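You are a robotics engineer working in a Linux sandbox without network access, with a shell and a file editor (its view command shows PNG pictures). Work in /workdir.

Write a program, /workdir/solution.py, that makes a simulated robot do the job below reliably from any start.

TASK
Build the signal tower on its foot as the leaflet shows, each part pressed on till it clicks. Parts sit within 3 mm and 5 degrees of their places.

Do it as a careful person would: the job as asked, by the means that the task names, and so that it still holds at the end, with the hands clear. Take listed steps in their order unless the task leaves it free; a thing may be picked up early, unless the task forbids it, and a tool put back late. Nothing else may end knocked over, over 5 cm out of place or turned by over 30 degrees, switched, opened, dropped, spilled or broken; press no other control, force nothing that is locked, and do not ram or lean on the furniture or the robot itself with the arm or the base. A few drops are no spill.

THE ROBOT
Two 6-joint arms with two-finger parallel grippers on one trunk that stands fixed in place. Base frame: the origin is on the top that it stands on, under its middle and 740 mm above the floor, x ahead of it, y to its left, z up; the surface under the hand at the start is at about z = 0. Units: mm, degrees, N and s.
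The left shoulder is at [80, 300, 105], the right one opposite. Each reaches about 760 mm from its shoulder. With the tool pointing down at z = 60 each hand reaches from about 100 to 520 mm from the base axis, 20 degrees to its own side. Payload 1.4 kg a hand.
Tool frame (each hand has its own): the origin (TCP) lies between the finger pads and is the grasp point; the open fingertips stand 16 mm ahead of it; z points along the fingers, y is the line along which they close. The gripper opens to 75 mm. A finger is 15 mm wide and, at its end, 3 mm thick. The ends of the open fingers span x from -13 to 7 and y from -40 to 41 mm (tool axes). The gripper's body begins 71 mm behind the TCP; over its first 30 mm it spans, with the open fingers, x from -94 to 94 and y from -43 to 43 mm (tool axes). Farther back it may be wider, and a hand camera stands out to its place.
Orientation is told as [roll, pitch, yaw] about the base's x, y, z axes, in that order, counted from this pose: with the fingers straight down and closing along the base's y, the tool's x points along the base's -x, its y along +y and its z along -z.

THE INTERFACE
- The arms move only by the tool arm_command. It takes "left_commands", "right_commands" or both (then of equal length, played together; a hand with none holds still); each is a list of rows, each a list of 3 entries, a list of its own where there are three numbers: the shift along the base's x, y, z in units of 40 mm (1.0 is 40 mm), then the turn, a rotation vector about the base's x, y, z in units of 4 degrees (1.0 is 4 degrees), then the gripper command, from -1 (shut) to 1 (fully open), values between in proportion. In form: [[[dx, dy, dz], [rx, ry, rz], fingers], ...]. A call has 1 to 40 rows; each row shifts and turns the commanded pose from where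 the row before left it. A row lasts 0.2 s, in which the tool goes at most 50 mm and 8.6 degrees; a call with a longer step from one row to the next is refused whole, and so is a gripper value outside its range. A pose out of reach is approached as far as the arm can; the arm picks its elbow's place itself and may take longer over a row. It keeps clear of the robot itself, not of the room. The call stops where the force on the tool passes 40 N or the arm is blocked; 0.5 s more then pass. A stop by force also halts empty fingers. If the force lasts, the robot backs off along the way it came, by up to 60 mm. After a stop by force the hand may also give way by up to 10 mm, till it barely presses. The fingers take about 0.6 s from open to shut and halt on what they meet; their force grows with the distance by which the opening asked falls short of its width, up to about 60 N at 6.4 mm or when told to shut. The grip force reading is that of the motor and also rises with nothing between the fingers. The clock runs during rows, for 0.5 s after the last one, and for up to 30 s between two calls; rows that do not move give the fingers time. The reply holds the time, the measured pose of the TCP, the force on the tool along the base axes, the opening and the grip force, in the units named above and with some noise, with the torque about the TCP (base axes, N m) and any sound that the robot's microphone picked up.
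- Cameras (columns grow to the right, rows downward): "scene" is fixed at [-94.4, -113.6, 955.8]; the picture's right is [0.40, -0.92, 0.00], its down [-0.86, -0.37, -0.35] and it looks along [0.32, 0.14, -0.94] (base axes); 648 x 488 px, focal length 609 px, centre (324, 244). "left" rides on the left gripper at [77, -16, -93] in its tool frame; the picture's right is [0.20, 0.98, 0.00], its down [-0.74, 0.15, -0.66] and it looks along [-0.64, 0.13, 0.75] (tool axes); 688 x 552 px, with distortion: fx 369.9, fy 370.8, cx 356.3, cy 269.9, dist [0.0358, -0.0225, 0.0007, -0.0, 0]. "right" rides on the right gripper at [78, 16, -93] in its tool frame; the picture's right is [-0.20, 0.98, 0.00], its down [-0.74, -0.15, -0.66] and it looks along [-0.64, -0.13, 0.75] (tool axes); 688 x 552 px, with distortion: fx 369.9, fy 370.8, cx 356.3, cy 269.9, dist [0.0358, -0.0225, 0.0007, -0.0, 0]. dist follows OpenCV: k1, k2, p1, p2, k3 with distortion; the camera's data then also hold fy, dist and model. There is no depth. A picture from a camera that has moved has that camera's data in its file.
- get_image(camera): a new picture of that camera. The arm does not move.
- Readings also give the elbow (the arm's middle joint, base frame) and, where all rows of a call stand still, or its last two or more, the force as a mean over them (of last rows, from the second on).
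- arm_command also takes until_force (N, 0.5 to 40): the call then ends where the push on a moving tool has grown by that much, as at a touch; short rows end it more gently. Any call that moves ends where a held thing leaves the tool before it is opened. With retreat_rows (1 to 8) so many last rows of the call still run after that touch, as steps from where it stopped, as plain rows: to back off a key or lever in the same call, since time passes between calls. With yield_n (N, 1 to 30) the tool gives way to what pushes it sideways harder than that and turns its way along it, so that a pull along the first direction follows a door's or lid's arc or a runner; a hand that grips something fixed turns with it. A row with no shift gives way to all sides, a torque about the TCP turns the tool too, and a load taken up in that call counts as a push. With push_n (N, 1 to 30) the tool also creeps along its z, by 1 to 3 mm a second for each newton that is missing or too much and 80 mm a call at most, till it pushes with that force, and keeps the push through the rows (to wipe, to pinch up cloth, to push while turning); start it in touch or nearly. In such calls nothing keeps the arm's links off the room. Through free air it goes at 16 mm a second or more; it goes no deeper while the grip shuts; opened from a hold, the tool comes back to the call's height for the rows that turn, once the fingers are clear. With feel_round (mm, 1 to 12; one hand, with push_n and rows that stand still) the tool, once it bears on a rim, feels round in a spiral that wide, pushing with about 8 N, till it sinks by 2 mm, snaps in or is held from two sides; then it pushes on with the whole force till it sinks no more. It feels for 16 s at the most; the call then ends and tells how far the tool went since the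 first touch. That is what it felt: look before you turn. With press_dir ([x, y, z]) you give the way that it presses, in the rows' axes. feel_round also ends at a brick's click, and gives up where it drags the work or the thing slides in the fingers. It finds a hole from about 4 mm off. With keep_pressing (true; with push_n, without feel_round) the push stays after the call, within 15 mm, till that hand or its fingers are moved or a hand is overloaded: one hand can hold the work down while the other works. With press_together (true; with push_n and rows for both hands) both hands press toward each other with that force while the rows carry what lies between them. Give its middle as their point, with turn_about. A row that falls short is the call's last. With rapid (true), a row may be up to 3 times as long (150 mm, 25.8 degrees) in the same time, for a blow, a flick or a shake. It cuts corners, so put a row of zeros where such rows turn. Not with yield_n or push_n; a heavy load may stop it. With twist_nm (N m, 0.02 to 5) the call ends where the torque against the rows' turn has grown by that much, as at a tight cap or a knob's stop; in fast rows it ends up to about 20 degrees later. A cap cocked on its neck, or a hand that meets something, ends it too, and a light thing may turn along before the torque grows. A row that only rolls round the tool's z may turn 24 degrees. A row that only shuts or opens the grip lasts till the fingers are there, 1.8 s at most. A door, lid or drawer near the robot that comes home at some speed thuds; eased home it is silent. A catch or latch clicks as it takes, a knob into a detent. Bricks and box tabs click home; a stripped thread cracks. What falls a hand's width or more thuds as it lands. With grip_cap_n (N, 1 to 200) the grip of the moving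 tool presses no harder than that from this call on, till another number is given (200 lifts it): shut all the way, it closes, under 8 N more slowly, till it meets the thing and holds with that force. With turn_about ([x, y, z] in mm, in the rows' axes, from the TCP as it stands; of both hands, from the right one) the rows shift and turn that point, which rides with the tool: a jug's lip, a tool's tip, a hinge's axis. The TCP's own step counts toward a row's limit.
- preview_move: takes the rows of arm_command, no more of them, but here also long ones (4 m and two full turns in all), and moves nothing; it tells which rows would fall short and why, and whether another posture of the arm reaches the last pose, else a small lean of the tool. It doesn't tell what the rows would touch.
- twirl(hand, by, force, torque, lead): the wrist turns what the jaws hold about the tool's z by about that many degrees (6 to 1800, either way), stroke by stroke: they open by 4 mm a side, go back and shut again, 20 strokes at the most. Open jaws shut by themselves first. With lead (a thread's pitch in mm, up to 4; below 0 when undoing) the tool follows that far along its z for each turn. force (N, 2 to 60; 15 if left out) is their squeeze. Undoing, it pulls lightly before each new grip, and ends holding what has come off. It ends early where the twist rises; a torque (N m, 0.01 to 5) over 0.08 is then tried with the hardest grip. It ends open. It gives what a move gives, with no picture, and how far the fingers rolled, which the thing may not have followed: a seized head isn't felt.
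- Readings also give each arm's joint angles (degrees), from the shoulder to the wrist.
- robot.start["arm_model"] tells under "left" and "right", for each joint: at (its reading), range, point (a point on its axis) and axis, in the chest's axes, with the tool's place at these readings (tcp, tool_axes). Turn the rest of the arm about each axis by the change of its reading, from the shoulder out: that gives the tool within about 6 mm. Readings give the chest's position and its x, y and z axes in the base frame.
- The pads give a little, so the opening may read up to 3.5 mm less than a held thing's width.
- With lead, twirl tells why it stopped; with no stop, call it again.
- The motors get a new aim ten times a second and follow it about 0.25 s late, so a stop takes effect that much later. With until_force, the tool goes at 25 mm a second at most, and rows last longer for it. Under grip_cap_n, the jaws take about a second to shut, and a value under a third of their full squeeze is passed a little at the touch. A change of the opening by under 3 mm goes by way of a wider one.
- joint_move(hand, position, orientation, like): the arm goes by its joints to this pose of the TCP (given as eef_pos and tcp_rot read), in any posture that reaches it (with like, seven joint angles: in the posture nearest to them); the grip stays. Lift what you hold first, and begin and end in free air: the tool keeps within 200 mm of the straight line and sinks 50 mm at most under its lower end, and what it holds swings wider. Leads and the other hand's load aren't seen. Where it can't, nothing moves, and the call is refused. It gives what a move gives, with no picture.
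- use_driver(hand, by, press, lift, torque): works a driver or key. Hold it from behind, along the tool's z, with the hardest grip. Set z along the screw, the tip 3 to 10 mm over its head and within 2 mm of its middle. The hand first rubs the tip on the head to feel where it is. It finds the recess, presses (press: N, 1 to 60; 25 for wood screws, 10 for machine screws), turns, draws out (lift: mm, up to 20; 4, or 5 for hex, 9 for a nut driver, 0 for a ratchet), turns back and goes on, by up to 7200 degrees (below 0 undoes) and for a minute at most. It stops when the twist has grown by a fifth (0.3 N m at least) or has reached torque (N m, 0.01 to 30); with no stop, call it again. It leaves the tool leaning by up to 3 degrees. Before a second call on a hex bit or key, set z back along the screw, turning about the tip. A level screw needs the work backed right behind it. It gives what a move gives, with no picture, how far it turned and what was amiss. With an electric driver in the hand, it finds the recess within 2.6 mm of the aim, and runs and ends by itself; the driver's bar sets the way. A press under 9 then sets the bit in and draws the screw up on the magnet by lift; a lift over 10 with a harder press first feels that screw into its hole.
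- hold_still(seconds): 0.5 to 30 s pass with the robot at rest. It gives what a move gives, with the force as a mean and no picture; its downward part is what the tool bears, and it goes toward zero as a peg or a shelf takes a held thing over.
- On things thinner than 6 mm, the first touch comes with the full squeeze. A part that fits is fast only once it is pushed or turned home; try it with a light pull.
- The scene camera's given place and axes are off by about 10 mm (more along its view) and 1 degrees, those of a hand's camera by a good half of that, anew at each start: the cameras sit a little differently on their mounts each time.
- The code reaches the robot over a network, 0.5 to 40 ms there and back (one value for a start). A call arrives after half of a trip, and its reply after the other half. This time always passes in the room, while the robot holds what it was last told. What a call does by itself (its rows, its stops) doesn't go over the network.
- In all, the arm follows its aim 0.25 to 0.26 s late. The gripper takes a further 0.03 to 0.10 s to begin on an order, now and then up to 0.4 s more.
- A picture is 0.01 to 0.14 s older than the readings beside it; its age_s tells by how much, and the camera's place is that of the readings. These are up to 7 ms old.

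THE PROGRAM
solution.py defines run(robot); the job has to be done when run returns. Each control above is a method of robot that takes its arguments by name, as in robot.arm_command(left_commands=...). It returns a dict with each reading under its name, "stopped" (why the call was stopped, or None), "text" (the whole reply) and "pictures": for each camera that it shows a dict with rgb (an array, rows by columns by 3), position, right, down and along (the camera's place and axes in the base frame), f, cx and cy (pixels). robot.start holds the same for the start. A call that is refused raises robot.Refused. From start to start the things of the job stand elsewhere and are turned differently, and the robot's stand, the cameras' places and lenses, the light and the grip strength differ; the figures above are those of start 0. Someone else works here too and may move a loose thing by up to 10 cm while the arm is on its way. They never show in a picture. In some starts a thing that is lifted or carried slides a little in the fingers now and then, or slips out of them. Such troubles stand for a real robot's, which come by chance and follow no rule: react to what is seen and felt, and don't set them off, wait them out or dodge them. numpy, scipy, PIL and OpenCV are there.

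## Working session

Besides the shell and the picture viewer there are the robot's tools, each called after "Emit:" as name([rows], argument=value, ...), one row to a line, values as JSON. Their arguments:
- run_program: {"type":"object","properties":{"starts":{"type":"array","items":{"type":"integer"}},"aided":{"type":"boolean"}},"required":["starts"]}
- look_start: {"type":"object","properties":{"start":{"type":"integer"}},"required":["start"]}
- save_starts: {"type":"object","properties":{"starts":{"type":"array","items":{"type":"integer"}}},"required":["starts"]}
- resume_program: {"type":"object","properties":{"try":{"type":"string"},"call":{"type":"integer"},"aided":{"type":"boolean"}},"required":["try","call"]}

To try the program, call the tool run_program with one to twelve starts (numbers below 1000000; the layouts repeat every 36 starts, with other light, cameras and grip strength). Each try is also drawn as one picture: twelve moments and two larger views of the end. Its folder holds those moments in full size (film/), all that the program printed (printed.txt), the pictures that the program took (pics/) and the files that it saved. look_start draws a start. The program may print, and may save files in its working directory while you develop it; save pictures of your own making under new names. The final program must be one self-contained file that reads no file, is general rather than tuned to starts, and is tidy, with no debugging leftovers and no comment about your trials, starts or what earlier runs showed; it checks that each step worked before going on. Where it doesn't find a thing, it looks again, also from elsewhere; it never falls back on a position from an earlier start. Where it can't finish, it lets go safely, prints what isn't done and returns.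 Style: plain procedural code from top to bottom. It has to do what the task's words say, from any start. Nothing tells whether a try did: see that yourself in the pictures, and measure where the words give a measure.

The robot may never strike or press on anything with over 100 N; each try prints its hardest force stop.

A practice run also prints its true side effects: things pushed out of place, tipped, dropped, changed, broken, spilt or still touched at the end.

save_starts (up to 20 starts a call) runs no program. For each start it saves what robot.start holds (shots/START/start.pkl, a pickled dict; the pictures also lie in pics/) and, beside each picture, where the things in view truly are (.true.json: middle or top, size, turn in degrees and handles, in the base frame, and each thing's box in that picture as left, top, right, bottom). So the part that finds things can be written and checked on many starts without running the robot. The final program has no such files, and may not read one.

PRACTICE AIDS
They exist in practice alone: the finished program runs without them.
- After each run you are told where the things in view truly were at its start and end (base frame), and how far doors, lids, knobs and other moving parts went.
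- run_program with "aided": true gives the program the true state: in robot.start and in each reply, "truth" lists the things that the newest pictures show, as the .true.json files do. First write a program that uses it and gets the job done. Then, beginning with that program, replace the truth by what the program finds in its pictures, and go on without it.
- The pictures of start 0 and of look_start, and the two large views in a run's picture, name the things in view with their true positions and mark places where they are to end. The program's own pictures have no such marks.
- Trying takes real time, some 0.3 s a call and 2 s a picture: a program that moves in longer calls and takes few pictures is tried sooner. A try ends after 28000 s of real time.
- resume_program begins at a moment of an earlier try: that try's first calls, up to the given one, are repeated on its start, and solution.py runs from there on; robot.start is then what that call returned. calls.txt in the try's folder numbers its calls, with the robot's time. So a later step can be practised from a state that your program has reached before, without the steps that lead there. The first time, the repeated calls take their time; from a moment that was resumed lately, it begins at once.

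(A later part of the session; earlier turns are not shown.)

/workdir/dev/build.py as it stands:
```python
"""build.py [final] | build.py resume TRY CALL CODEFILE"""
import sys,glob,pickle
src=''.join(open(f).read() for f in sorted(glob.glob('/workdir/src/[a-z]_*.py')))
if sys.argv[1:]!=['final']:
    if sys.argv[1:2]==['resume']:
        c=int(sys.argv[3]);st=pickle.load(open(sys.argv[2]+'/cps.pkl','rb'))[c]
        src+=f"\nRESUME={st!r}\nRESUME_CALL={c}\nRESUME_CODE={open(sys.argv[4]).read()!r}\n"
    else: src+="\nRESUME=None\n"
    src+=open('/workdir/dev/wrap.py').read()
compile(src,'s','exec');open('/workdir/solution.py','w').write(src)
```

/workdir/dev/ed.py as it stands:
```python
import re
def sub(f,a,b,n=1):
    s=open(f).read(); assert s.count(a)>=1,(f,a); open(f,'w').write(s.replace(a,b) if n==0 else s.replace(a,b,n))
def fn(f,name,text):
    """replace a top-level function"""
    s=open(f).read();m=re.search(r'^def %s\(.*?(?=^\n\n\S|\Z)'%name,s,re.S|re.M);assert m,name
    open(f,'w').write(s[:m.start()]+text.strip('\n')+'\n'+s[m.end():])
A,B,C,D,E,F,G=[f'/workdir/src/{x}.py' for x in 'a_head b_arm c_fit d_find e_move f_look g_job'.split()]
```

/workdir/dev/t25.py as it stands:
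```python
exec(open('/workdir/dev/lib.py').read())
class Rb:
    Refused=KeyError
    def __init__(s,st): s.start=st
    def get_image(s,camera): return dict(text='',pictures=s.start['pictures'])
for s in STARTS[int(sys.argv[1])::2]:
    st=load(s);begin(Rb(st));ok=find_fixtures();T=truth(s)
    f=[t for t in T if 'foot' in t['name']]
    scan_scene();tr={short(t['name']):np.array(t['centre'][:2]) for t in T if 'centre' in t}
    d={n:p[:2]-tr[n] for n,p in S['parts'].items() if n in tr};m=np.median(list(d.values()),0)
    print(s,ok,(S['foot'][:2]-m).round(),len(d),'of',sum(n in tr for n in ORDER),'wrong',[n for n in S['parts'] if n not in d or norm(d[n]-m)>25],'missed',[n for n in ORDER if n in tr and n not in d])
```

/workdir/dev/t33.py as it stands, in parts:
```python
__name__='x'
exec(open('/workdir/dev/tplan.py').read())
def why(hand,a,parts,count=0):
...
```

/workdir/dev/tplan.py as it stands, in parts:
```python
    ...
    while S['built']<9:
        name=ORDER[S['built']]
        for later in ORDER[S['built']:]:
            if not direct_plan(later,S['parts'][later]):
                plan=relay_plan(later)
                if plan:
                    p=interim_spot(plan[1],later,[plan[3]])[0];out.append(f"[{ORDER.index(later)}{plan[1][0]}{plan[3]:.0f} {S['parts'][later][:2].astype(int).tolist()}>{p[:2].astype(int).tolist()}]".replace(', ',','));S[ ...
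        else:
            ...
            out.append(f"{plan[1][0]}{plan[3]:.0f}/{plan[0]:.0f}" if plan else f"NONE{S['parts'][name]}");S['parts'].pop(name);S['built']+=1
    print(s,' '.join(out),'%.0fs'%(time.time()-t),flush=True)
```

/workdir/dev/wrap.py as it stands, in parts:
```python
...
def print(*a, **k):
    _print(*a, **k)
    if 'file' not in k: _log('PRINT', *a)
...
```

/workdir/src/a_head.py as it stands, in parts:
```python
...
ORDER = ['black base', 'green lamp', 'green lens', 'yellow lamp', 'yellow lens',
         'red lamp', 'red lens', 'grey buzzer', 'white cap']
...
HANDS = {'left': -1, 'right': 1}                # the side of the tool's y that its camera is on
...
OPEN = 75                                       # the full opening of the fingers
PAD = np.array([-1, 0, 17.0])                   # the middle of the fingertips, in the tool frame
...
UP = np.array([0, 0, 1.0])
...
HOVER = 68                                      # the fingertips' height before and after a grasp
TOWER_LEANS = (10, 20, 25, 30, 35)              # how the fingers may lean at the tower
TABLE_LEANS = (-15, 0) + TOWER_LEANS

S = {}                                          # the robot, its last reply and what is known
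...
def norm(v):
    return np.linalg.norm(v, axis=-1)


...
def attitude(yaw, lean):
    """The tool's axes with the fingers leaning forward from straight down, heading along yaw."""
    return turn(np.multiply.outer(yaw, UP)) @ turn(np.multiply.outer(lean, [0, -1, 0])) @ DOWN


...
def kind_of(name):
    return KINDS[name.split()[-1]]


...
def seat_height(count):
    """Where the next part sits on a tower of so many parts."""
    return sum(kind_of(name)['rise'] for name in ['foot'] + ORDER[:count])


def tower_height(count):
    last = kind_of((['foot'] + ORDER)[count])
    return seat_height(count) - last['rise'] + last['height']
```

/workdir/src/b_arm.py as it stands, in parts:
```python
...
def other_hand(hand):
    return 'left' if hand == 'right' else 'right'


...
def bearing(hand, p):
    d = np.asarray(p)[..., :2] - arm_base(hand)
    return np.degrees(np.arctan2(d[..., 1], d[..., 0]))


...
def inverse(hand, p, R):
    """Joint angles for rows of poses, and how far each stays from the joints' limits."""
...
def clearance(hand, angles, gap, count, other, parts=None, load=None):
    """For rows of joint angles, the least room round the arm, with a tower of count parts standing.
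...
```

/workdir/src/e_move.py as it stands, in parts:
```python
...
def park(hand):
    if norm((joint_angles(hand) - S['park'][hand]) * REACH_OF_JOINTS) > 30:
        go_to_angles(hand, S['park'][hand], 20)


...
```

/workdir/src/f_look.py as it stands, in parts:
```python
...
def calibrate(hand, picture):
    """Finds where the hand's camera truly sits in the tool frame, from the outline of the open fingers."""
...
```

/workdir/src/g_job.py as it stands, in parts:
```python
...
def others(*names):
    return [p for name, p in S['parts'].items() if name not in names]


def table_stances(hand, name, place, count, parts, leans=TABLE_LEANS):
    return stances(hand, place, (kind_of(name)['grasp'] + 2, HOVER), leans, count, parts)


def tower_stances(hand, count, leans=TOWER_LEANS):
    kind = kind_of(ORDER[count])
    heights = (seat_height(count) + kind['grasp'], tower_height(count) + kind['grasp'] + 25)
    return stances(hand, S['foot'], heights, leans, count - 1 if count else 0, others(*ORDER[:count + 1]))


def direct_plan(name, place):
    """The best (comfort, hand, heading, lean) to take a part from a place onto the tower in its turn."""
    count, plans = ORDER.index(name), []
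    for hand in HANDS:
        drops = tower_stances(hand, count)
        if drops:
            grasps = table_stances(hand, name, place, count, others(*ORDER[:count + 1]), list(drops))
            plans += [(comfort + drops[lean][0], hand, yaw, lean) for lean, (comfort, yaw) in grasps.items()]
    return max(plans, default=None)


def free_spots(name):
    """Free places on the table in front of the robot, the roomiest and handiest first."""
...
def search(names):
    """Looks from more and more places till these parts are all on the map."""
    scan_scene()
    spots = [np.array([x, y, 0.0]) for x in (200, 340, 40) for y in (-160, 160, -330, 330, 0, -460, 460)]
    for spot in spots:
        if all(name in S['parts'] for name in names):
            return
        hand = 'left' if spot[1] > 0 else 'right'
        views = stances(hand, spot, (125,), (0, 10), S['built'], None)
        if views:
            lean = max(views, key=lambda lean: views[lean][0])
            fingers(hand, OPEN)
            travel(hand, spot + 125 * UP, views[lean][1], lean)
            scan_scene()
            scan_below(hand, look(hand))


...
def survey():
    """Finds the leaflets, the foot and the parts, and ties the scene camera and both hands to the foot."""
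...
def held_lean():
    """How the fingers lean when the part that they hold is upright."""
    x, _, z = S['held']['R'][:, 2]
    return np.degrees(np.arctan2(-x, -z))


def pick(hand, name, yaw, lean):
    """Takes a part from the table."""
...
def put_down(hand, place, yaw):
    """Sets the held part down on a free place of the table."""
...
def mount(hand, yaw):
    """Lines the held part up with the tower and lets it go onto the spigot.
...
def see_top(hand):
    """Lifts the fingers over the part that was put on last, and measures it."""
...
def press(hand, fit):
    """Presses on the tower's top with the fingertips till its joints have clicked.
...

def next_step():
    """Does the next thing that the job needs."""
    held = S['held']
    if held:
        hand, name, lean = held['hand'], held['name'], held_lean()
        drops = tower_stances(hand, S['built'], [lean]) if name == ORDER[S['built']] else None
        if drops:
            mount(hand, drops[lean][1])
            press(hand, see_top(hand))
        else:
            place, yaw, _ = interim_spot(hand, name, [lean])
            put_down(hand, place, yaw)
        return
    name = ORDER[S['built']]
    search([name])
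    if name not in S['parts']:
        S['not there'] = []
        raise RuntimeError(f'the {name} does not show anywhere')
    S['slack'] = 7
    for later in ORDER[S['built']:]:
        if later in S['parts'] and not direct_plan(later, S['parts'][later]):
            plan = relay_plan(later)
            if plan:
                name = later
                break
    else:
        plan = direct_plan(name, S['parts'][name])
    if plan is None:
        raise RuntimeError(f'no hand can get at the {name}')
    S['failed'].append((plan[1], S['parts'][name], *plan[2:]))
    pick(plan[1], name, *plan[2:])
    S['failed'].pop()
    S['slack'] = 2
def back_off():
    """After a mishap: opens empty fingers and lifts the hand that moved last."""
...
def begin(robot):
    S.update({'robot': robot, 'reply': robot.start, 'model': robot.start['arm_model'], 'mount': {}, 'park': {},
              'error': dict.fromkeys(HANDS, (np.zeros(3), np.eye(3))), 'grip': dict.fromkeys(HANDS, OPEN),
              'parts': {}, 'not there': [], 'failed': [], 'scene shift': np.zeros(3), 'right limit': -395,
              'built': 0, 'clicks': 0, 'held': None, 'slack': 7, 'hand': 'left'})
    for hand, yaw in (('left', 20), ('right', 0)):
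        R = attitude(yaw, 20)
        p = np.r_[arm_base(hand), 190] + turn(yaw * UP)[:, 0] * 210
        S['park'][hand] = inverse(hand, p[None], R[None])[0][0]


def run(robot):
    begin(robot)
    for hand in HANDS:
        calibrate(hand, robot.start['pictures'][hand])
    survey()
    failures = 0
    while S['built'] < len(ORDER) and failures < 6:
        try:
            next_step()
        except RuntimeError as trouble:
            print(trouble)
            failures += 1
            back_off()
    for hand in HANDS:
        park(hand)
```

```bash
cd /workdir && python3 - <<'X'
exec(open('dev/ed.py').read())
sub(A,"""TABLE_LEANS = (-15, 0) + TOWER_LEANS
""","""TABLE_LEANS = (-20, -10, 0) + TOWER_LEANS + (40,)
ROOMY, TIGHT = (3, 7, 15), (-3, 3, 7.5)         # least room (mm), least slack of the joints, step of the heading
""")
fn(B,'stances','''
def stances(hand, place, heights, leans, count, parts, limits):
    """For each lean that can put the fingertips at these heights over a place: (comfort, heading)."""
    least_room, least_slack, step = limits
    swing, lean = (a.ravel() for a in np.meshgrid(np.arange(-120, 121.0, step), leans))
    yaw = bearing(hand, place) + swing
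    R = attitude(yaw, lean)
    room, slack = np.full((2, len(R)), 25.0)
    for height in heights:
        angles, limit = inverse(hand, place + height * UP - R @ PAD, R)
        slack = np.minimum(slack, limit)
        if slack.max() <= least_slack:
            return {}
        room = np.minimum(room, clearance(hand, angles, OPEN, count, S['park'][other_hand(hand)], parts))
    comfort = room + np.minimum(room - 6, 0) + slack / 2 - np.abs(swing) / 10 - np.abs(lean - 20) / 4
    for side, spot, bad_yaw, bad_lean in S['failed']:
        if side == hand and norm(spot - place) < 25:
            comfort -= 30 * (np.abs(yaw - bad_yaw) < 20) * (np.abs(lean - bad_lean) < 8)
    usable = [k for k in np.argsort(comfort) if room[k] > least_room and slack[k] > least_slack]
    return {lean[k]: (comfort[k], yaw[k]) for k in usable}
''')
fn(G,'table_stances','''
def table_stances(hand, name, place, leans, count, parts, limits=ROOMY):
    return stances(hand, place, (kind_of(name)['grasp'] + 2, HOVER), leans, count, parts, limits)
''')
fn(G,'tower_stances','''
def tower_stances(hand, count, leans=TOWER_LEANS, limits=ROOMY):
    kind = kind_of(ORDER[count])
    heights = (seat_height(count) + kind['grasp'], tower_height(count) + kind['grasp'] + 25)
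    return stances(hand, S['foot'], heights, leans, max(count - 1, 0), others(*ORDER[:count + 1]), limits)
''')
sub(G,"table_stances(hand, name, place, count, others(*ORDER[:count + 1]), list(drops))","table_stances(hand, name, place, list(drops), count, others(*ORDER[:count + 1]))")
fn(G,'interim_spot','''
def interim_spot(hand, name, lean):
    """A place and a heading for this hand to put a part down at, so that it can go onto the tower from there."""
    for p in free_spots(name)[:120]:
        drops = table_stances(hand, name, p, [lean], S['built'], others(name))
        if drops and direct_plan(name, p):
            return p, drops[lean][1]
    return None
''')
fn(G,'relay_plan','''
def relay_plan(name, limits):
    """The best (comfort, hand, heading, lean) to move a part to a handier place."""
    grasps = [(comfort, hand, yaw, lean) for hand in HANDS for lean, (comfort, yaw)
              in table_stances(hand, name, S['parts'][name], TABLE_LEANS, S['built'], others(name), limits).items()]
    return next((plan for plan in sorted(grasps, reverse=True) if interim_spot(plan[1], name, plan[3])), None)


def next_pick():
    """The part to take next, and how. Parts that are hard to get at are moved while the tower is low."""
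    left = ORDER[S['built']:]
    for name in left:
        if name in S['parts'] and not direct_plan(name, S['parts'][name]):
            plan = relay_plan(name, ROOMY) or name == left[0] and relay_plan(name, TIGHT)
            if plan:
                return name, plan
    plan = direct_plan(left[0], S['parts'][left[0]])
    if not plan:
        raise RuntimeError(f'no hand can get at the {left[0]}')
    return left[0], plan
''')
sub(G,"views = stances(hand, spot, (125,), (0, 10), S['built'], None)","views = stances(hand, spot, (125,), (0, 10), S['built'], None, ROOMY)")
fn(G,'next_step','''
def next_step():
    """Does the next thing that the job needs."""
    held = S['held']
    if held:
        hand, name, lean = held['hand'], held['name'], held_lean()
        drops = name == ORDER[S['built']] and tower_stances(hand, S['built'], [lean], (3, 2, 7.5))
        if drops:
            mount(hand, drops[lean][1])
            press(hand, see_top(hand))
        else:
            spot = interim_spot(hand, name, lean)
            if not spot:
                raise RuntimeError(f'there is no place for the {name}')
            put_down(hand, *spot)
        return
    search([ORDER[S['built']]])
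    if ORDER[S['built']] not in S['parts']:
        S['not there'] = []
        raise RuntimeError(f"the {ORDER[S['built']]} does not show anywhere")
    name, (_, hand, yaw, lean) = next_pick()
    S['failed'].append((hand, S['parts'][name], yaw, lean))
    pick(hand, name, yaw, lean)
    S['failed'].pop()
''')
sub(G,"'slack': 7, ","")
s=open('dev/tplan.py').read();i=s.index("        name=ORDER[S['built']]");j=s.index("    print(s,")
s=s[:i]+'''        try: name,plan=next_pick()
        except RuntimeError: name=ORDER[S['built']];out.append(f"NONE{S['parts'].pop(name)}");S['built']+=1;continue
        if name==ORDER[S['built']] and tower_stances(plan[1],S['built'],[plan[3]],(3,2,7.5)):
            out.append(f"{plan[1][0]}{plan[3]:.0f}/{plan[0]:.0f}");S['parts'].pop(name);S['built']+=1
        else:
            p=interim_spot(plan[1],name,plan[3])[0];out.append(f"[{ORDER.index(name)}{plan[1][0]}{plan[3]:.0f}/{plan[0]:.0f} {S['parts'][name][:2].astype(int).tolist()}>{p[:2].astype(int).tolist()}]".replace(', ',','));S['parts'][name]=p
'''+s[j:]
open('dev/tplan.py','w').write(s)
X
(python3 dev/tplan.py 0 > dev/o0.txt 2>&1 & python3 dev/tplan.py 1 > dev/o1.txt 2>&1; wait); cat dev/o0.txt dev/o1.txt | sort -n | cut -c1-230 | grep "\[\|NONE\|Err\|/[012]\?[0-9] "
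(python3 dev/t25.py 0 > dev/o0.txt 2>&1 & python3 dev/t25.py 1 > dev/o1.txt 2>&1; wait); cat dev/o0.txt dev/o1.txt | sort -n | grep -v "wrong \[\] missed \[\]" | cut -c1-200
```

```text
0 [1l-10/6 [34,-101]>[400,180]] l20/53 l20/59 l20/58 l30/40 r25/59 l30/15 r30/42 r25/49 r30/48 9s
3 [3l0/22 [195,292]>[360,40]] l20/53 r10/53 l20/59 l20/53 l30/39 r20/47 r30/54 r30/49 r30/50 9s
4 l20/53 r20/57 r20/61 r20/55 r20/59 l30/46 l35/24 r20/49 r30/49 8s
10 l20/53 l20/58 l25/57 r20/55 r10/41 r20/51 r20/38 r20/14 r25/50 8s
11 r20/52 r20/57 r20/61 l25/50 l30/52 r10/15 l35/53 r25/46 r30/44 8s
12 r35/36 l40/-2 l20/50 l20/53 r20/58 l30/26 r20/43 l25/42 l35/50 8s
15 r20/53 r20/58 r20/60 r20/53 l30/29 l20/48 l30/54 r30/49 r35/33 8s
18 [7r-10/8 [162,-249]>[240,-300]] l20/49 l35/46 r20/46 l20/53 l20/53 l25/45 r20/50 r25/38 l35/34 10s
20 [7l20/36 [377,-41]>[280,180]] l20/53 r20/57 l20/61 l10/21 r25/56 l25/44 l25/48 r30/49 r35/47 10s
21 r20/53 r10/29 r20/51 l20/52 r35/52 l25/50 r30/50 r30/49 r35/50 8s
22 [1r0/11 [187,-315]>[180,0]] l20/53 r20/60 l25/56 l25/47 r20/57 r35/37 r20/46 r20/47 l35/43 9s
23 [1r-10/5 [169,-258]>[400,-300]] l20/53 r20/60 r20/61 r20/53 r20/52 r20/48 r20/51 r20/47 r25/44 9s
24 [8l0/21 [153,398]>[140,120]] l20/50 l20/60 l20/60 r35/35 l25/59 l20/51 r25/29 l30/49 r35/48 9s
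25 [3l40/11 [30,104]>[180,-20]] r20/53 r10/50 l35/44 r20/55 r20/57 r20/51 r20/53 r20/49 l35/38 9s
26 [1r-10/5 [170,-306]>[240,-300]] l20/53 r20/55 r20/61 l30/38 r10/27 r20/48 l35/41 r20/49 r25/50 9s
28 l20/53 r20/58 r25/57 l25/50 l30/56 r35/28 r20/53 l35/43 r25/50 7s
31 l20/53 r20/56 r20/57 r10/20 r10/36 r25/49 r20/52 r20/49 r30/49 8s
34 [3l-20/13 [174,337]>[340,-100]] l20/49 l20/49 r25/44 l20/55 r25/54 l20/50 l25/53 r35/43 l25/49 9s
35 [3l-20/10 [173,326]>[240,220]] r20/53 l20/58 l30/45 l20/52 l30/40 l20/51 l30/54 r35/34 l35/50 9s
4 True [ 278. -130.] 9 of 9 wrong ['grey buzzer'] missed []
11 True [ 230. -130.] 8 of 9 wrong [] missed ['green lamp']
13 True [279. -31.] 8 of 9 wrong [] missed ['green lamp']
24 True [280.  70.] 7 of 8 wrong [] missed ['green lens']
25 True [ 280. -129.] 7 of 9 wrong [] missed ['green lamp', 'grey buzzer']
26 True [ 280. -131.] 8 of 9 wrong [] missed ['green lamp']
31 True [ 279. -133.] 8 of 9 wrong [] missed ['yellow lamp']
32 True [280. -30.] 8 of 9 wrong [] missed ['red lamp']
33 True [230. -29.] 8 of 9 wrong [] missed ['black base']
34 True [230. 120.] 8 of 9 wrong [] missed ['yellow lamp']
38 True [ 279. -130.] 8 of 9 wrong [] missed ['green lamp']
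39 True [280. -79.] 8 of 9 wrong [] missed ['yellow lamp']
40 True [ 280. -129.] 8 of 9 wrong [] missed ['grey buzzer']
42 True [278. -81.] 8 of 9 wrong [] missed ['grey buzzer']
43 True [279. -30.] 8 of 9 wrong [] missed ['green lens']
45 True [ 282. -130.] 8 of 9 wrong [] missed ['red lens']
46 True [ 280. -131.] 7 of 8 wrong [] missed ['red lamp']
49 True [277. -30.] 8 of 9 wrong [] missed ['green lamp']
60 True [281.  72.] 7 of 9 wrong [] missed ['green lens', 'white cap']
62 True [ 281. -131.] 8 of 9 wrong [] missed ['green lamp']
68 True [280. -30.] 8 of 9 wrong [] missed ['red lamp']
70 True [229. 119.] 8 of 9 wrong [] missed ['yellow lamp']
79 True [281. -29.] 8 of 9 wrong [] missed ['yellow lens']
90 True [180. -30.] 8 of 9 wrong [] missed ['green lamp']
103 True [ 281. -133.] 7 of 9 wrong [] missed ['red lamp', 'red lens']
```

```bash
cd /workdir && python3 - <<'X'
exec(open('dev/ed.py').read())
fn(G,'run','''
def run(robot):
    begin(robot)
    for hand in HANDS:
        calibrate(hand, robot.start['pictures'][hand])
    survey()
    failures = 0
    while S['built'] < len(ORDER) and failures < 6:
        try:
            if S['upset']:
                S['upset'] = False
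                back_off()
            next_step()
        except RuntimeError as trouble:
            print(trouble)
            failures += 1
            S['upset'] = True
    for hand in HANDS:
        park(hand)
''')
sub(G,"'held': None, ","'held': None, 'upset': False, ")
X
python3 dev/build.py
```

```text
(no output)
```

Emit:
run_program(starts=[12,25,0,15,34,22], aided=true)

```text
start 12: the program ran to its end; ended at 172 s after 124 calls; force stops 0; side effects: none; picture: runs/022_start12/film.png
truly, at the start (base frame, mm): black terminal base middle [185.0, 224.0, 15.0], turned -148.0 degrees; green lamp unit middle [137.0, -241.0, 19.0], turned 2.0 degrees; green lens middle [-1.0, 141.0, 19.0], turned 143.0 degrees; yellow lamp unit middle [279.0, 221.0, 19.0], turned -100.0 degrees; yellow lens middle [350.0, -174.0, 19.0], turned 56.0 degrees; red lamp unit middle [118.0, -34.0, 19.0], turned 70.0 degrees; red lens middle [261.0, -203.0, 19.0], turned -89.0 degrees; grey buzzer middle [104.0, -120.0, 14.0], turned 159.0 degrees; white top cap middle [280.0, 83.0, 9.0], turned -134.0 degrees; orange finger pin middle [270.0, 355.0, 24.0], turned -90.0 degrees; orange finger pin middle [270.0, 395.0, 24.0], turned -90.0 degrees; brass air fitting middle [175.0, 458.0, 20.0], turned -90.0 degrees; leaflet middle [528.0, -24.0, 133.0], turned -87.0 degrees; leaflet middle [499.0, 620.0, 133.0], turned -90.0 degrees
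truly, at the end (base frame, mm): black terminal base middle [230.0, -80.0, 42.0], turned -140.0 degrees; green lamp unit middle [230.0, -80.0, 72.0], turned 62.0 degrees; green lens middle [-1.0, 141.0, 19.0], turned 143.0 degrees; yellow lamp unit middle [279.0, 221.0, 19.0], turned -100.0 degrees; yellow lens middle [350.0, -174.0, 19.0], turned 56.0 degrees; red lamp unit middle [163.0, 73.0, 19.0], turned 21.0 degrees; red lens middle [261.0, -203.0, 19.0], turned -89.0 degrees; grey buzzer middle [104.0, -120.0, 14.0], turned 159.0 degrees; white top cap middle [280.0, 83.0, 9.0], turned -134.0 degrees; orange finger pin middle [270.0, 355.0, 24.0], turned -90.0 degrees; orange finger pin middle [270.0, 395.0, 24.0], turned -90.0 degrees; orange finger pin middle [270.0, 435.0, 24.0], turned -90.0 degrees; brass air fitting middle [175.0, 412.0, 20.0], turned -90.0 degrees; orange finger pin middle [270.0, 475.0, 24.0], turned -90.0 degrees; brass air fitting middle [175.0, 458.0, 20.0], turned -90.0 degrees; leaflet middle [499.0, 620.0, 133.0], turned -90.0 degrees
[74] left hand out of reach, approached as far as the arm can: row 2 (row 2: the arm would meet the robot's body; short by 5.0 mm and 1.0 degrees)
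the left arm stopped: out of reach
[115] right hand out of reach, approached as far as the arm can: row 3 (row 3: joint 4 at its end (1 is at the shoulder); short by 6.0 mm and 0.0 degrees)
the right arm stopped: out of reach
[117] right hand out of reach, approached as far as the arm can: row 1 (row 1: joint 4 at its end (1 is at the shoulder); short by 7.0 mm and 0.0 degrees)
the right arm stopped: out of reach
[119] right hand out of reach, approached as far as the arm can: row 1 (row 1: joint 4 at its end (1 is at the shoulder); short by 7.0 mm and 0.0 degrees)
the right arm stopped: out of reach
[121] right hand out of reach, approached as far as the arm can: row 1 (row 1: joint 4 at its end (1 is at the shoulder); short by 8.0 mm and 0.0 degrees)
the right arm stopped: out of reach
[123] right hand out of reach, approached as far as the arm can: row 1 (row 1: joint 4 at its end (1 is at the shoulder); short by 7.0 mm and 0.0 degrees)
the right arm stopped: out of reach
END built 2 clicks 0 calls 124 pics 34 real 238 cpu 28

start 25: the program ran to its end; ended at 227 s after 171 calls; force stops 0; side effects: none; picture: runs/022_start25/film.png
truly, at the start (base frame, mm): black terminal base middle [230.0, 88.0, 15.0], turned 4.0 degrees; green lamp unit middle [193.0, -374.0, 19.0], turned 12.0 degrees; green lens middle [174.0, -210.0, 19.0], turned 14.0 degrees; yellow lamp unit middle [30.0, 104.0, 19.0], turned 64.0 degrees; yellow lens middle [297.0, -279.0, 19.0], turned -82.0 degrees; red lamp unit middle [380.0, -240.0, 19.0], turned 66.0 degrees; red lens middle [334.0, 50.0, 19.0], turned 79.0 degrees; grey buzzer middle [378.0, -407.0, 14.0], turned 70.0 degrees; white top cap middle [372.0, -66.0, 9.0], turned -166.0 degrees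; orange finger pin middle [320.0, 305.0, 24.0], turned -90.0 degrees; orange finger pin middle [320.0, 345.0, 24.0], turned -90.0 degrees; orange finger pin middle [320.0, 385.0, 24.0], turned -90.0 degrees; orange finger pin middle [320.0, 425.0, 24.0], turned -90.0 degrees; leaflet middle [537.0, -126.0, 133.0], turned -92.0 degrees; leaflet middle [549.0, 570.0, 133.0], turned -90.0 degrees
truly, at the end (base frame, mm): black terminal base middle [280.0, -130.0, 41.0], turned -25.0 degrees; green lamp unit middle [280.0, -130.0, 69.0], turned 126.0 degrees; green lens middle [280.0, -130.0, 82.0], turned 38.0 degrees; yellow lamp unit middle [-10.0, 58.0, 19.0], turned 113.0 degrees; yellow lens middle [297.0, -279.0, 19.0], turned -82.0 degrees; red lamp unit middle [380.0, -240.0, 19.0], turned 66.0 degrees; red lens middle [334.0, 50.0, 19.0], turned 79.0 degrees; grey buzzer middle [378.0, -407.0, 14.0], turned 70.0 degrees; white top cap middle [372.0, -66.0, 9.0], turned -166.0 degrees; brass air fitting middle [225.0, 362.0, 20.0], turned -90.0 degrees; brass air fitting middle [225.0, 408.0, 20.0], turned -90.0 degrees; orange finger pin middle [320.0, 385.0, 24.0], turned -90.0 degrees; orange finger pin middle [320.0, 345.0, 24.0], turned -90.0 degrees; orange finger pin middle [320.0, 305.0, 24.0], turned -90.0 degrees; leaflet middle [537.0, -126.0, 133.0], turned -92.0 degrees; leaflet middle [549.0, 570.0, 133.0], turned -90.0 degrees
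the fingers did not close on the yellow lamp
the fingers did not close on the yellow lamp
[146] left hand out of reach, approached as far as the arm can: row 3 (row 3: the arm would meet the robot's body; short by 11.0 mm and 0.0 degrees)
the left arm stopped: out of reach
the fingers did not close on the yellow lamp
[167] left hand out of reach, approached as far as the arm can: row 2 (row 2: the arm would meet the robot's body; short by 6.0 mm and 0.0 degrees)
the left arm stopped: out of reach
no hand can get at the yellow lamp
END built 3 clicks 2 calls 171 pics 54 real 332 cpu 52

start 0: the program ran to its end; ended at 396 s after 329 calls; force stops 0; side effects: none; picture: runs/022_start0/film.png
truly, at the start (base frame, mm): black terminal base middle [314.0, 103.0, 15.0], turned 6.0 degrees; green lamp unit middle [34.0, -101.0, 19.0], turned -60.0 degrees; green lens middle [271.0, 300.0, 19.0], turned -11.0 degrees; yellow lamp unit middle [98.0, 41.0, 19.0], turned 122.0 degrees; yellow lens middle [270.0, 189.0, 19.0], turned 150.0 degrees; red lamp unit middle [168.0, -102.0, 19.0], turned 132.0 degrees; red lens middle [240.0, -188.0, 19.0], turned 45.0 degrees; grey buzzer middle [355.0, -85.0, 14.0], turned -179.0 degrees; white top cap middle [115.0, 165.0, 9.0], turned 162.0 degrees; orange finger pin middle [270.0, 405.0, 24.0], turned -90.0 degrees; leaflet middle [523.0, -130.0, 133.0], turned -88.0 degrees; brass air fitting middle [175.0, 462.0, 20.0], turned -90.0 degrees; brass air fitting middle [175.0, 508.0, 20.0], turned -90.0 degrees; leaflet middle [499.0, 670.0, 133.0], turned -90.0 degrees
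truly, at the end (base frame, mm): black terminal base middle [230.0, -30.0, 41.0], turned -19.0 degrees; green lamp unit middle [230.0, -30.0, 69.0], turned -15.0 degrees; green lens middle [230.0, -30.0, 81.0], turned -101.0 degrees; yellow lamp unit middle [230.0, -30.0, 113.0], turned -143.0 degrees; yellow lens middle [230.0, -30.0, 125.0], turned 139.0 degrees; red lamp unit middle [230.0, -30.0, 158.0], turned -170.0 degrees; red lens middle [230.0, -30.0, 169.0], turned 25.0 degrees; grey buzzer middle [230.0, -30.0, 196.0], turned -174.0 degrees; white top cap middle [230.0, -30.0, 213.0], turned 121.0 degrees; orange finger pin middle [270.0, 405.0, 24.0], turned -90.0 degrees; orange finger pin middle [270.0, 445.0, 24.0], turned -90.0 degrees; orange finger pin middle [270.0, 485.0, 24.0], turned -90.0 degrees; brass air fitting middle [175.0, 462.0, 20.0], turned -90.0 degrees; orange finger pin middle [270.0, 525.0, 24.0], turned -90.0 degrees; brass air fitting middle [175.0, 508.0, 20.0], turned -90.0 degrees; leaflet middle [523.0, -130.0, 133.0], turned -88.0 degrees
[327] heard: pop
END built 9 clicks 8 calls 329 pics 108 real 638 cpu 67

start 15: the program ran to its end; ended at 381 s after 324 calls; force stops 0; side effects: none; picture: runs/022_start15/film.png
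truly, at the start (base frame, mm): black terminal base middle [250.0, 88.0, 15.0], turned -165.0 degrees; green lamp unit middle [382.0, -82.0, 19.0], turned -55.0 degrees; green lens middle [315.0, -168.0, 19.0], turned -180.0 degrees; yellow lamp unit middle [181.0, 174.0, 19.0], turned -14.0 degrees; yellow lens middle [190.0, -22.0, 19.0], turned 13.0 degrees; red lamp unit middle [100.0, -117.0, 19.0], turned -40.0 degrees; red lens middle [358.0, 151.0, 19.0], turned -33.0 degrees; grey buzzer middle [395.0, -203.0, 14.0], turned 78.0 degrees; white top cap middle [148.0, 251.0, 9.0], turned -85.0 degrees; orange finger pin middle [320.0, 405.0, 24.0], turned -90.0 degrees; orange finger pin middle [320.0, 445.0, 24.0], turned -90.0 degrees; orange finger pin middle [320.0, 525.0, 24.0], turned -90.0 degrees; leaflet middle [576.0, -21.0, 133.0], turned -91.0 degrees; leaflet middle [549.0, 670.0, 133.0], turned -90.0 degrees
truly, at the end (base frame, mm): black terminal base middle [280.0, -30.0, 41.0], turned -178.0 degrees; green lamp unit middle [280.0, -30.0, 69.0], turned -24.0 degrees; green lens middle [280.0, -30.0, 81.0], turned -115.0 degrees; yellow lamp unit middle [280.0, -30.0, 113.0], turned -39.0 degrees; yellow lens middle [280.0, -30.0, 125.0], turned -6.0 degrees; red lamp unit middle [280.0, -30.0, 158.0], turned 5.0 degrees; red lens middle [280.0, -30.0, 169.0], turned -25.0 degrees; grey buzzer middle [280.0, -30.0, 196.0], turned 111.0 degrees; white top cap middle [280.0, -30.0, 213.0], turned 167.0 degrees; orange finger pin middle [320.0, 405.0, 24.0], turned -90.0 degrees; brass air fitting middle [225.0, 462.0, 20.0], turned -90.0 degrees; leaflet middle [576.0, -21.0, 133.0], turned -91.0 degrees; leaflet middle [549.0, 670.0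, 133.0], turned -90.0 degrees
[15] right hand out of reach, approached as far as the arm can: row 2 (row 2: the arm would meet the robot's body; short by 11.0 mm and 1.0 degrees)
the right arm stopped: out of reach
END built 9 clicks 9 calls 324 pics 102 real 622 cpu 71

start 34: the program ran to its end; ended at 343 s after 257 calls; force stops 0; side effects: st red lamp is still touched; st red lens is still touched; picture: runs/022_start34/film.png
truly, at the start (base frame, mm): black terminal base middle [55.0, 475.0, 15.0], turned 61.0 degrees; green lamp unit middle [135.0, 17.0, 19.0], turned -35.0 degrees; green lens middle [203.0, 222.0, 19.0], turned -157.0 degrees; yellow lamp unit middle [174.0, 337.0, 19.0], turned -22.0 degrees; yellow lens middle [333.0, 36.0, 19.0], turned -2.0 degrees; red lamp unit middle [214.0, -62.0, 19.0], turned -78.0 degrees; red lens middle [167.0, -172.0, 19.0], turned 40.0 degrees; grey buzzer middle [353.0, 157.0, 14.0], turned 68.0 degrees; white top cap middle [348.0, 249.0, 9.0], turned -22.0 degrees; leaflet middle [526.0, 172.0, 133.0], turned -84.0 degrees; orange finger pin middle [270.0, 555.0, 24.0], turned -90.0 degrees; orange finger pin middle [270.0, 595.0, 24.0], turned -90.0 degrees; orange finger pin middle [270.0, 635.0, 24.0], turned -90.0 degrees; brass air fitting middle [175.0, 612.0, 20.0], turned -90.0 degrees; orange finger pin middle [270.0, 675.0, 24.0], turned -90.0 degrees; brass air fitting middle [175.0, 658.0, 20.0], turned -90.0 degrees
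truly, at the end (base frame, mm): black terminal base middle [192.0, 144.0, 34.0], turned -123.0 degrees; green lamp unit middle [169.0, 159.0, 41.0], turned 41.0 degrees; green lens middle [160.0, 165.0, 44.0], turned -122.0 degrees; yellow lamp unit middle [134.0, 183.0, 51.0], turned -8.0 degrees; yellow lens middle [124.0, 189.0, 54.0], turned 31.0 degrees; red lamp unit middle [98.0, 207.0, 62.0], turned -95.0 degrees; red lens middle [259.0, 370.0, 182.0], turned 139.0 degrees; grey buzzer middle [353.0, 157.0, 14.0], turned 68.0 degrees; white top cap middle [348.0, 249.0, 9.0], turned -22.0 degrees; brass air fitting middle [175.0, 612.0, 20.0], turned -90.0 degrees; orange finger pin middle [270.0, 635.0, 24.0], turned -90.0 degrees; brass air fitting middle [175.0, 658.0, 20.0], turned -90.0 degrees; leaflet middle [526.0, 172.0, 133.0], turned -84.0 degrees; orange finger pin middle [270.0, 675.0, 24.0], turned -90.0 degrees
[222] heard: pop, snap
the top of the tower does not show
the top of the tower does not show
the top of the tower does not show
[252] left hand out of reach, approached as far as the arm can: row 5 (row 5: joint 4 at its end (1 is at the shoulder); short by 10.0 mm and 0.0 degrees)
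the left arm stopped: out of reach
the top of the tower does not show
the top of the tower does not show
END built 6 clicks 5 calls 257 pics 83 real 611 cpu 86

start 22: the program ran to its end; ended at 366 s after 318 calls; force stops 0; side effects: none; picture: runs/022_start22/film.png
truly, at the start (base frame, mm): black terminal base middle [331.0, 123.0, 15.0], turned -178.0 degrees; green lamp unit middle [187.0, -315.0, 19.0], turned 170.0 degrees; green lens middle [151.0, -173.0, 19.0], turned 75.0 degrees; yellow lamp unit middle [104.0, 93.0, 19.0], turned 71.0 degrees; yellow lens middle [396.0, 46.0, 19.0], turned -106.0 degrees; red lamp unit middle [60.0, -105.0, 19.0], turned 93.0 degrees; red lens middle [383.0, -197.0, 19.0], turned -131.0 degrees; grey buzzer middle [291.0, -321.0, 14.0], turned 165.0 degrees; white top cap middle [296.0, -26.0, 9.0], turned -40.0 degrees; orange finger pin middle [320.0, 305.0, 24.0], turned -90.0 degrees; orange finger pin middle [320.0, 345.0, 24.0], turned -90.0 degrees; orange finger pin middle [320.0, 385.0, 24.0], turned -90.0 degrees; orange finger pin middle [320.0, 425.0, 24.0], turned -90.0 degrees; leaflet middle [570.0, -158.0, 133.0], turned -85.0 degrees; leaflet middle [549.0, 570.0, 133.0], turned -90.0 degrees
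truly, at the end (base frame, mm): black terminal base middle [280.0, -130.0, 41.0], turned 162.0 degrees; green lamp unit middle [280.0, -130.0, 69.0], turned -172.0 degrees; green lens middle [280.0, -130.0, 81.0], turned 92.0 degrees; yellow lamp unit middle [280.0, -130.0, 113.0], turned 131.0 degrees; yellow lens middle [280.0, -130.0, 125.0], turned -98.0 degrees; red lamp unit middle [280.0, -130.0, 158.0], turned -3.0 degrees; red lens middle [280.0, -130.0, 169.0], turned -111.0 degrees; grey buzzer middle [280.0, -130.0, 196.0], turned -138.0 degrees; white top cap middle [280.0, -130.0, 213.0], turned 23.0 degrees; brass air fitting middle [225.0, 362.0, 20.0], turned -90.0 degrees; brass air fitting middle [225.0, 408.0, 20.0], turned -90.0 degrees; orange finger pin middle [320.0, 385.0, 24.0], turned -90.0 degrees; orange finger pin middle [320.0, 345.0, 24.0], turned -90.0 degrees; orange finger pin middle [320.0, 425.0, 24.0], turned -90.0 degrees; orange finger pin middle [320.0, 305.0, 24.0], turned -90.0 degrees; leaflet middle [570.0, -158.0, 133.0], turned -85.0 degrees
the green lamp is not where it was
[316] heard: snap, pop
END built 9 clicks 8 calls 318 pics 96 real 580 cpu 63
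```

```bash
cd /workdir && awk -F'[][]' '$2>=196 && $2<=236' runs/022_start34/log.txt | cut -c1-210
```

```text
[196]    mv l 19 [-43.4,-433.3,-103.8] > [213.8,-58.5,86.1] [0.7,-21.0,-68.7] F [0.4,1.7,0.1] g 75.0
[197]    pic left ('yellow la', [230.0, 120.0, 113.0], 94.0, 0) ('yellow le', [230.0, 120.0, 125.0], 107.0, 0)
[197]   locate (36, 6) share 0.71 9.3 d [0.6,-5.7,0.9] tilt [0.3,0.3]
[197]   see_part red lamp [214.3,-63.5,0.0] err [-2.5,8.8,-3.0] bend [-0.5,1.5,-1.7]
[198]    mv l 1 [0.3,-7.5,0.0] > [214.4,-66.0,86.1] [0.3,-21.5,-68.9] F [-1.1,4.0,-1.8] g 75.0
[199]    mv l 2 [-0.3,-0.0,-19.4] > [213.8,-66.9,67.9] [0.2,-21.5,-68.9] F [0.2,0.6,0.9] g 75.0
[200]    pic left ('yellow la', [230.0, 120.0, 113.0], 94.0, 0) ('yellow le', [230.0, 120.0, 125.0], 107.0, 0)
[200]   locate (6, 2) share 0.67 8.6 d [-0.9,-0.3,0.6] tilt [-0.1,-0.1]
[200]   see_part red lamp [213.2,-63.9,0.0] err [-2.5,8.8,-3.6] bend [-0.4,1.4,-1.8]
[201]    mv l 3 [-0.8,0.4,-39.7] > [213.3,-67.4,28.7] [0.2,-21.6,-68.9] F [0.6,-1.0,1.9] g 75.0
[202]    pic left ('yellow la', [230.0, 120.0, 113.0], 94.0, 0) ('yellow le', [230.0, 120.0, 125.0], 107.0, 0)
[202]   locate (6, 2) share 0.73 8.9 d [-0.5,-0.6,0.6] tilt [-0.0,0.0]
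[202]   see_part red lamp [212.7,-64.5,0.0] err [-2.5,8.8,-4.2] bend [-0.4,1.5,-1.8]
[202] GRASP left red lamp [212.7,-64.5,0.0]
[203]    mv l 1 [-0.8,0.3,-5.0] > [211.7,-67.6,23.4] [0.2,-21.5,-68.6] F [0.6,0.4,4.0] g 75.0
[204]    mv l 3 [0.0,0.0,0.0] > [211.5,-67.8,23.4] [0.2,-21.5,-68.3] F [-1.3,2.8,1.4] g 48.3
[205]    mv l 5 [0.0,0.0,68.0] > [211.7,-67.9,87.5] [0.2,-21.3,-68.5] F [0.6,-0.4,-1.8] g 48.3
[206]    pic left ('yellow la', [230.0, 120.0, 113.0], 94.0, 0) ('yellow le', [230.0, 120.0, 125.0], 107.0, 0)
[206]   locate (4, 2) share 0.76 9.2 d [-0.7,-0.2,-0.0] tilt [0.1,-0.2]
[206]   held [0.4,0.3,20.3] [-19.8,-0.0]
[206] STEP built 5 clicks 5
[206] MOUNT left -46.0
[206] TRAVEL left [231.3,122.3,173.0] -46.0 20.2
[206] PARK right
[207]    mv l 9 [17.4,186.3,105.3] > [228.0,117.6,195.6] [0.2,-22.0,-48.0] F [1.3,-1.9,1.7] g 48.3
[208]    pic left ('yellow le', [230.0, 120.0, 125.0], 107.0, 0) ('red lamp ', [227.0, 119.0, 194.0], 175.0, 1)
[208]   locate (4, 2) share 0.73 9.1 d [-0.1,0.1,0.0] tilt [-0.0,-0.2]
[208]   held [0.5,0.3,20.3] [-19.9,-0.2]
[208]   locate (30, 6) share 0.75 10.2 d [0.4,2.0,-1.7] tilt [0.1,-0.2]
[208]   tower err [-3.0,7.0,-2.6] bend [-0.4,1.2,-1.8] off [-1.5,-2.3,35.9] tilt [-0.3,0.3]
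[209]    mv l 3 [1.5,2.3,-21.9] > [229.5,121.9,174.2] [0.3,-21.6,-47.6] F [-0.3,-2.2,1.6] g 48.3
[210]    mv l 1 [0.0,-1.4,-0.3] > [228.8,120.7,173.8] [0.3,-21.6,-47.9] F [-0.8,1.0,0.0] g 48.3
[211]    pic left ('yellow le', [230.0, 120.0, 125.0], 107.0, 0) ('red lamp ', [229.0, 123.0, 172.0], 153.0, 1)
[211]   locate (4, 2) share 0.73 9.1 d [0.0,0.0,-0.0] tilt [0.0,-0.1]
[211]   held [0.5,0.3,20.3] [-20.0,-0.2]
[211]   locate (4, 1.5) share 0.72 7.5 d [-0.6,-1.1,0.0] tilt [-0.1,-0.0]
[211]   tower err [-2.4,8.1,-2.6] bend [-0.3,1.3,-1.8] off [-0.2,2.0,14.0] tilt [-0.0,-0.1]
[212]    mv l 1 [0.2,-2.0,-6.5] > [229.4,117.9,167.0] [0.3,-21.7,-48.0] F [0.6,0.6,1.0] g 48.3
[213]    mv l 1 [-0.3,0.5,0.2] > [229.5,118.1,167.1] [0.2,-21.8,-48.0] F [-0.7,-0.4,-0.2] g 48.3
[214]    mv l 1 [-0.4,0.4,0.1] > [229.5,118.6,166.8] [0.2,-21.8,-47.9] F [1.4,-0.6,1.2] g 48.3
[215]    pic left ('yellow le', [230.0, 120.0, 125.0], 107.0, 0) ('red lamp ', [229.0, 120.0, 165.0], 146.0, 1)
[215]   locate (4, 2) share 0.74 9.5 d [-0.2,0.2,0.1] tilt [0.1,-0.2]
[215]   held [0.8,0.3,20.1] [-20.2,-0.3]
[215]   locate (4, 1.5) share 0.69 7.0 d [0.3,0.4,0.2] tilt [-0.0,0.1]
[215]   tower err [-2.6,7.7,-2.7] bend [-0.3,1.3,-1.8] off [0.1,-0.3,7.0] tilt [0.0,-0.2]
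[216]    mv l 3 [0.0,0.0,0.0] > [229.6,118.7,166.8] [0.3,-21.7,-47.9] F [-0.6,0.0,-0.5] g 66.2
[216] SEE_TOP left
[217]    mv l 5 [2.2,-1.9,38.9] > [233.4,115.3,205.7] [0.3,-22.0,-47.9] F [-1.8,2.0,-1.7] g 66.2
[218]    mv l 3 [0.0,0.0,0.0] > [233.3,116.0,205.8] [0.3,-22.1,-47.8] F [1.7,-0.5,1.5] g 0.0
[219]    pic left ('yellow le', [230.0, 120.0, 125.0], 107.0, 0) ('red lamp ', [230.0, 120.0, 159.0], 140.0, 0)
[219]   locate (8, 6) share 0.74 9.6 d [1.9,0.5,-1.1] tilt [0.3,-0.7]
[219] PRESS left
[220]    mv l 3 [6.8,-5.7,-6.3] > [238.1,111.5,199.6] [0.3,-21.9,-47.8] F [-0.3,0.2,0.5] g 0.0
[221]    mv l 2 [1.4,-0.8,-0.1] > [239.0,110.3,198.9] [0.3,-21.7,-47.8] F [-0.5,1.9,-2.6] g 0.0
[222]    mv l 7 [-8.6,9.1,-5.8] > [233.7,116.4,194.8] [-0.1,-19.3,-47.6] F [-0.2,-1.0,1.4] g 0.0 heard: pop, snap
[222] PRINT [222] heard: pop, snap
[223]    mv l 3 [-2.9,3.0,-1.9] > [230.5,119.8,193.4] [-0.2,-18.0,-47.6] F [-0.1,0.7,0.6] g 0.0
[224]    mv l 3 [-2.9,3.0,-1.9] > [226.8,123.8,190.2] [-0.2,-16.3,-47.6] F [1.6,-1.8,1.8] g 0.0
[225]    mv l 3 [-2.9,3.0,-1.9] > [223.3,126.4,188.6] [-0.3,-15.1,-47.7] F [2.5,-0.3,0.7] g 0.0
[226]    mv l 3 [-2.9,3.0,-1.9] > [220.5,129.9,186.6] [-0.3,-14.0,-47.6] F [0.5,-0.1,0.1] g 0.0
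[227]    mv l 3 [-2.9,3.0,-1.9] > [217.8,133.1,185.0] [-0.3,-12.8,-47.5] F [1.0,-2.1,0.7] g 0.0
[228]    mv l 3 [-2.9,3.0,-1.9] > [214.5,136.5,182.3] [-0.4,-11.3,-47.5] F [-1.7,1.2,-2.3] g 0.0
[229]    mv l 3 [-2.9,3.0,-1.9] > [210.9,139.5,181.0] [-0.4,-10.2,-47.6] F [1.1,-1.3,1.1] g 0.0
[230]    mv l 3 [-2.9,3.0,-1.9] > [208.2,142.2,178.9] [-0.4,-9.0,-47.6] F [0.9,-1.2,1.0] g 0.0
[231]    mv l 3 [-2.9,3.0,-1.9] > [204.9,144.7,177.6] [-0.5,-7.8,-47.7] F [0.7,-0.5,0.0] g 0.0
[232]    mv l 19 [34.6,-36.4,23.2] > [238.4,111.4,200.0] [0.0,-21.3,-47.6] F [0.7,-1.1,1.4] g 0.0
[233]    mv l 3 [0.0,0.0,20.0] > [239.2,109.7,219.7] [-0.1,-21.7,-47.7] F [-0.7,1.3,-2.3] g 0.0
[233] STEP built 6 clicks 5
[233] SEARCH ['red lens']
[234]    pic scene
[234]   note red lens:0.96[165.0,-167.0]
[234] PICK left red lens -77.3 20
[234] TRAVEL left [165.0,-167.0,68.0] -77.3 20
[234] PARK right
[235]    mv l 12 [-73.0,-277.8,-133.3] > [166.6,-165.8,88.5] [0.3,-21.5,-79.1] F [-0.7,5.0,-0.8] g 75.0
[236]    pic left ('black ter', [192.0, 144.0, 34.0], 5.0, 76)
[236]   locate (36, 6) share 0.86 11.3 d [-0.5,-8.3,5.6] tilt [-0.2,0.5]
[236]   see_part red lens [164.3,-174.5,0.0] err [-2.6,7.7,-8.2] bend [-0.3,1.9,-1.8]
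```

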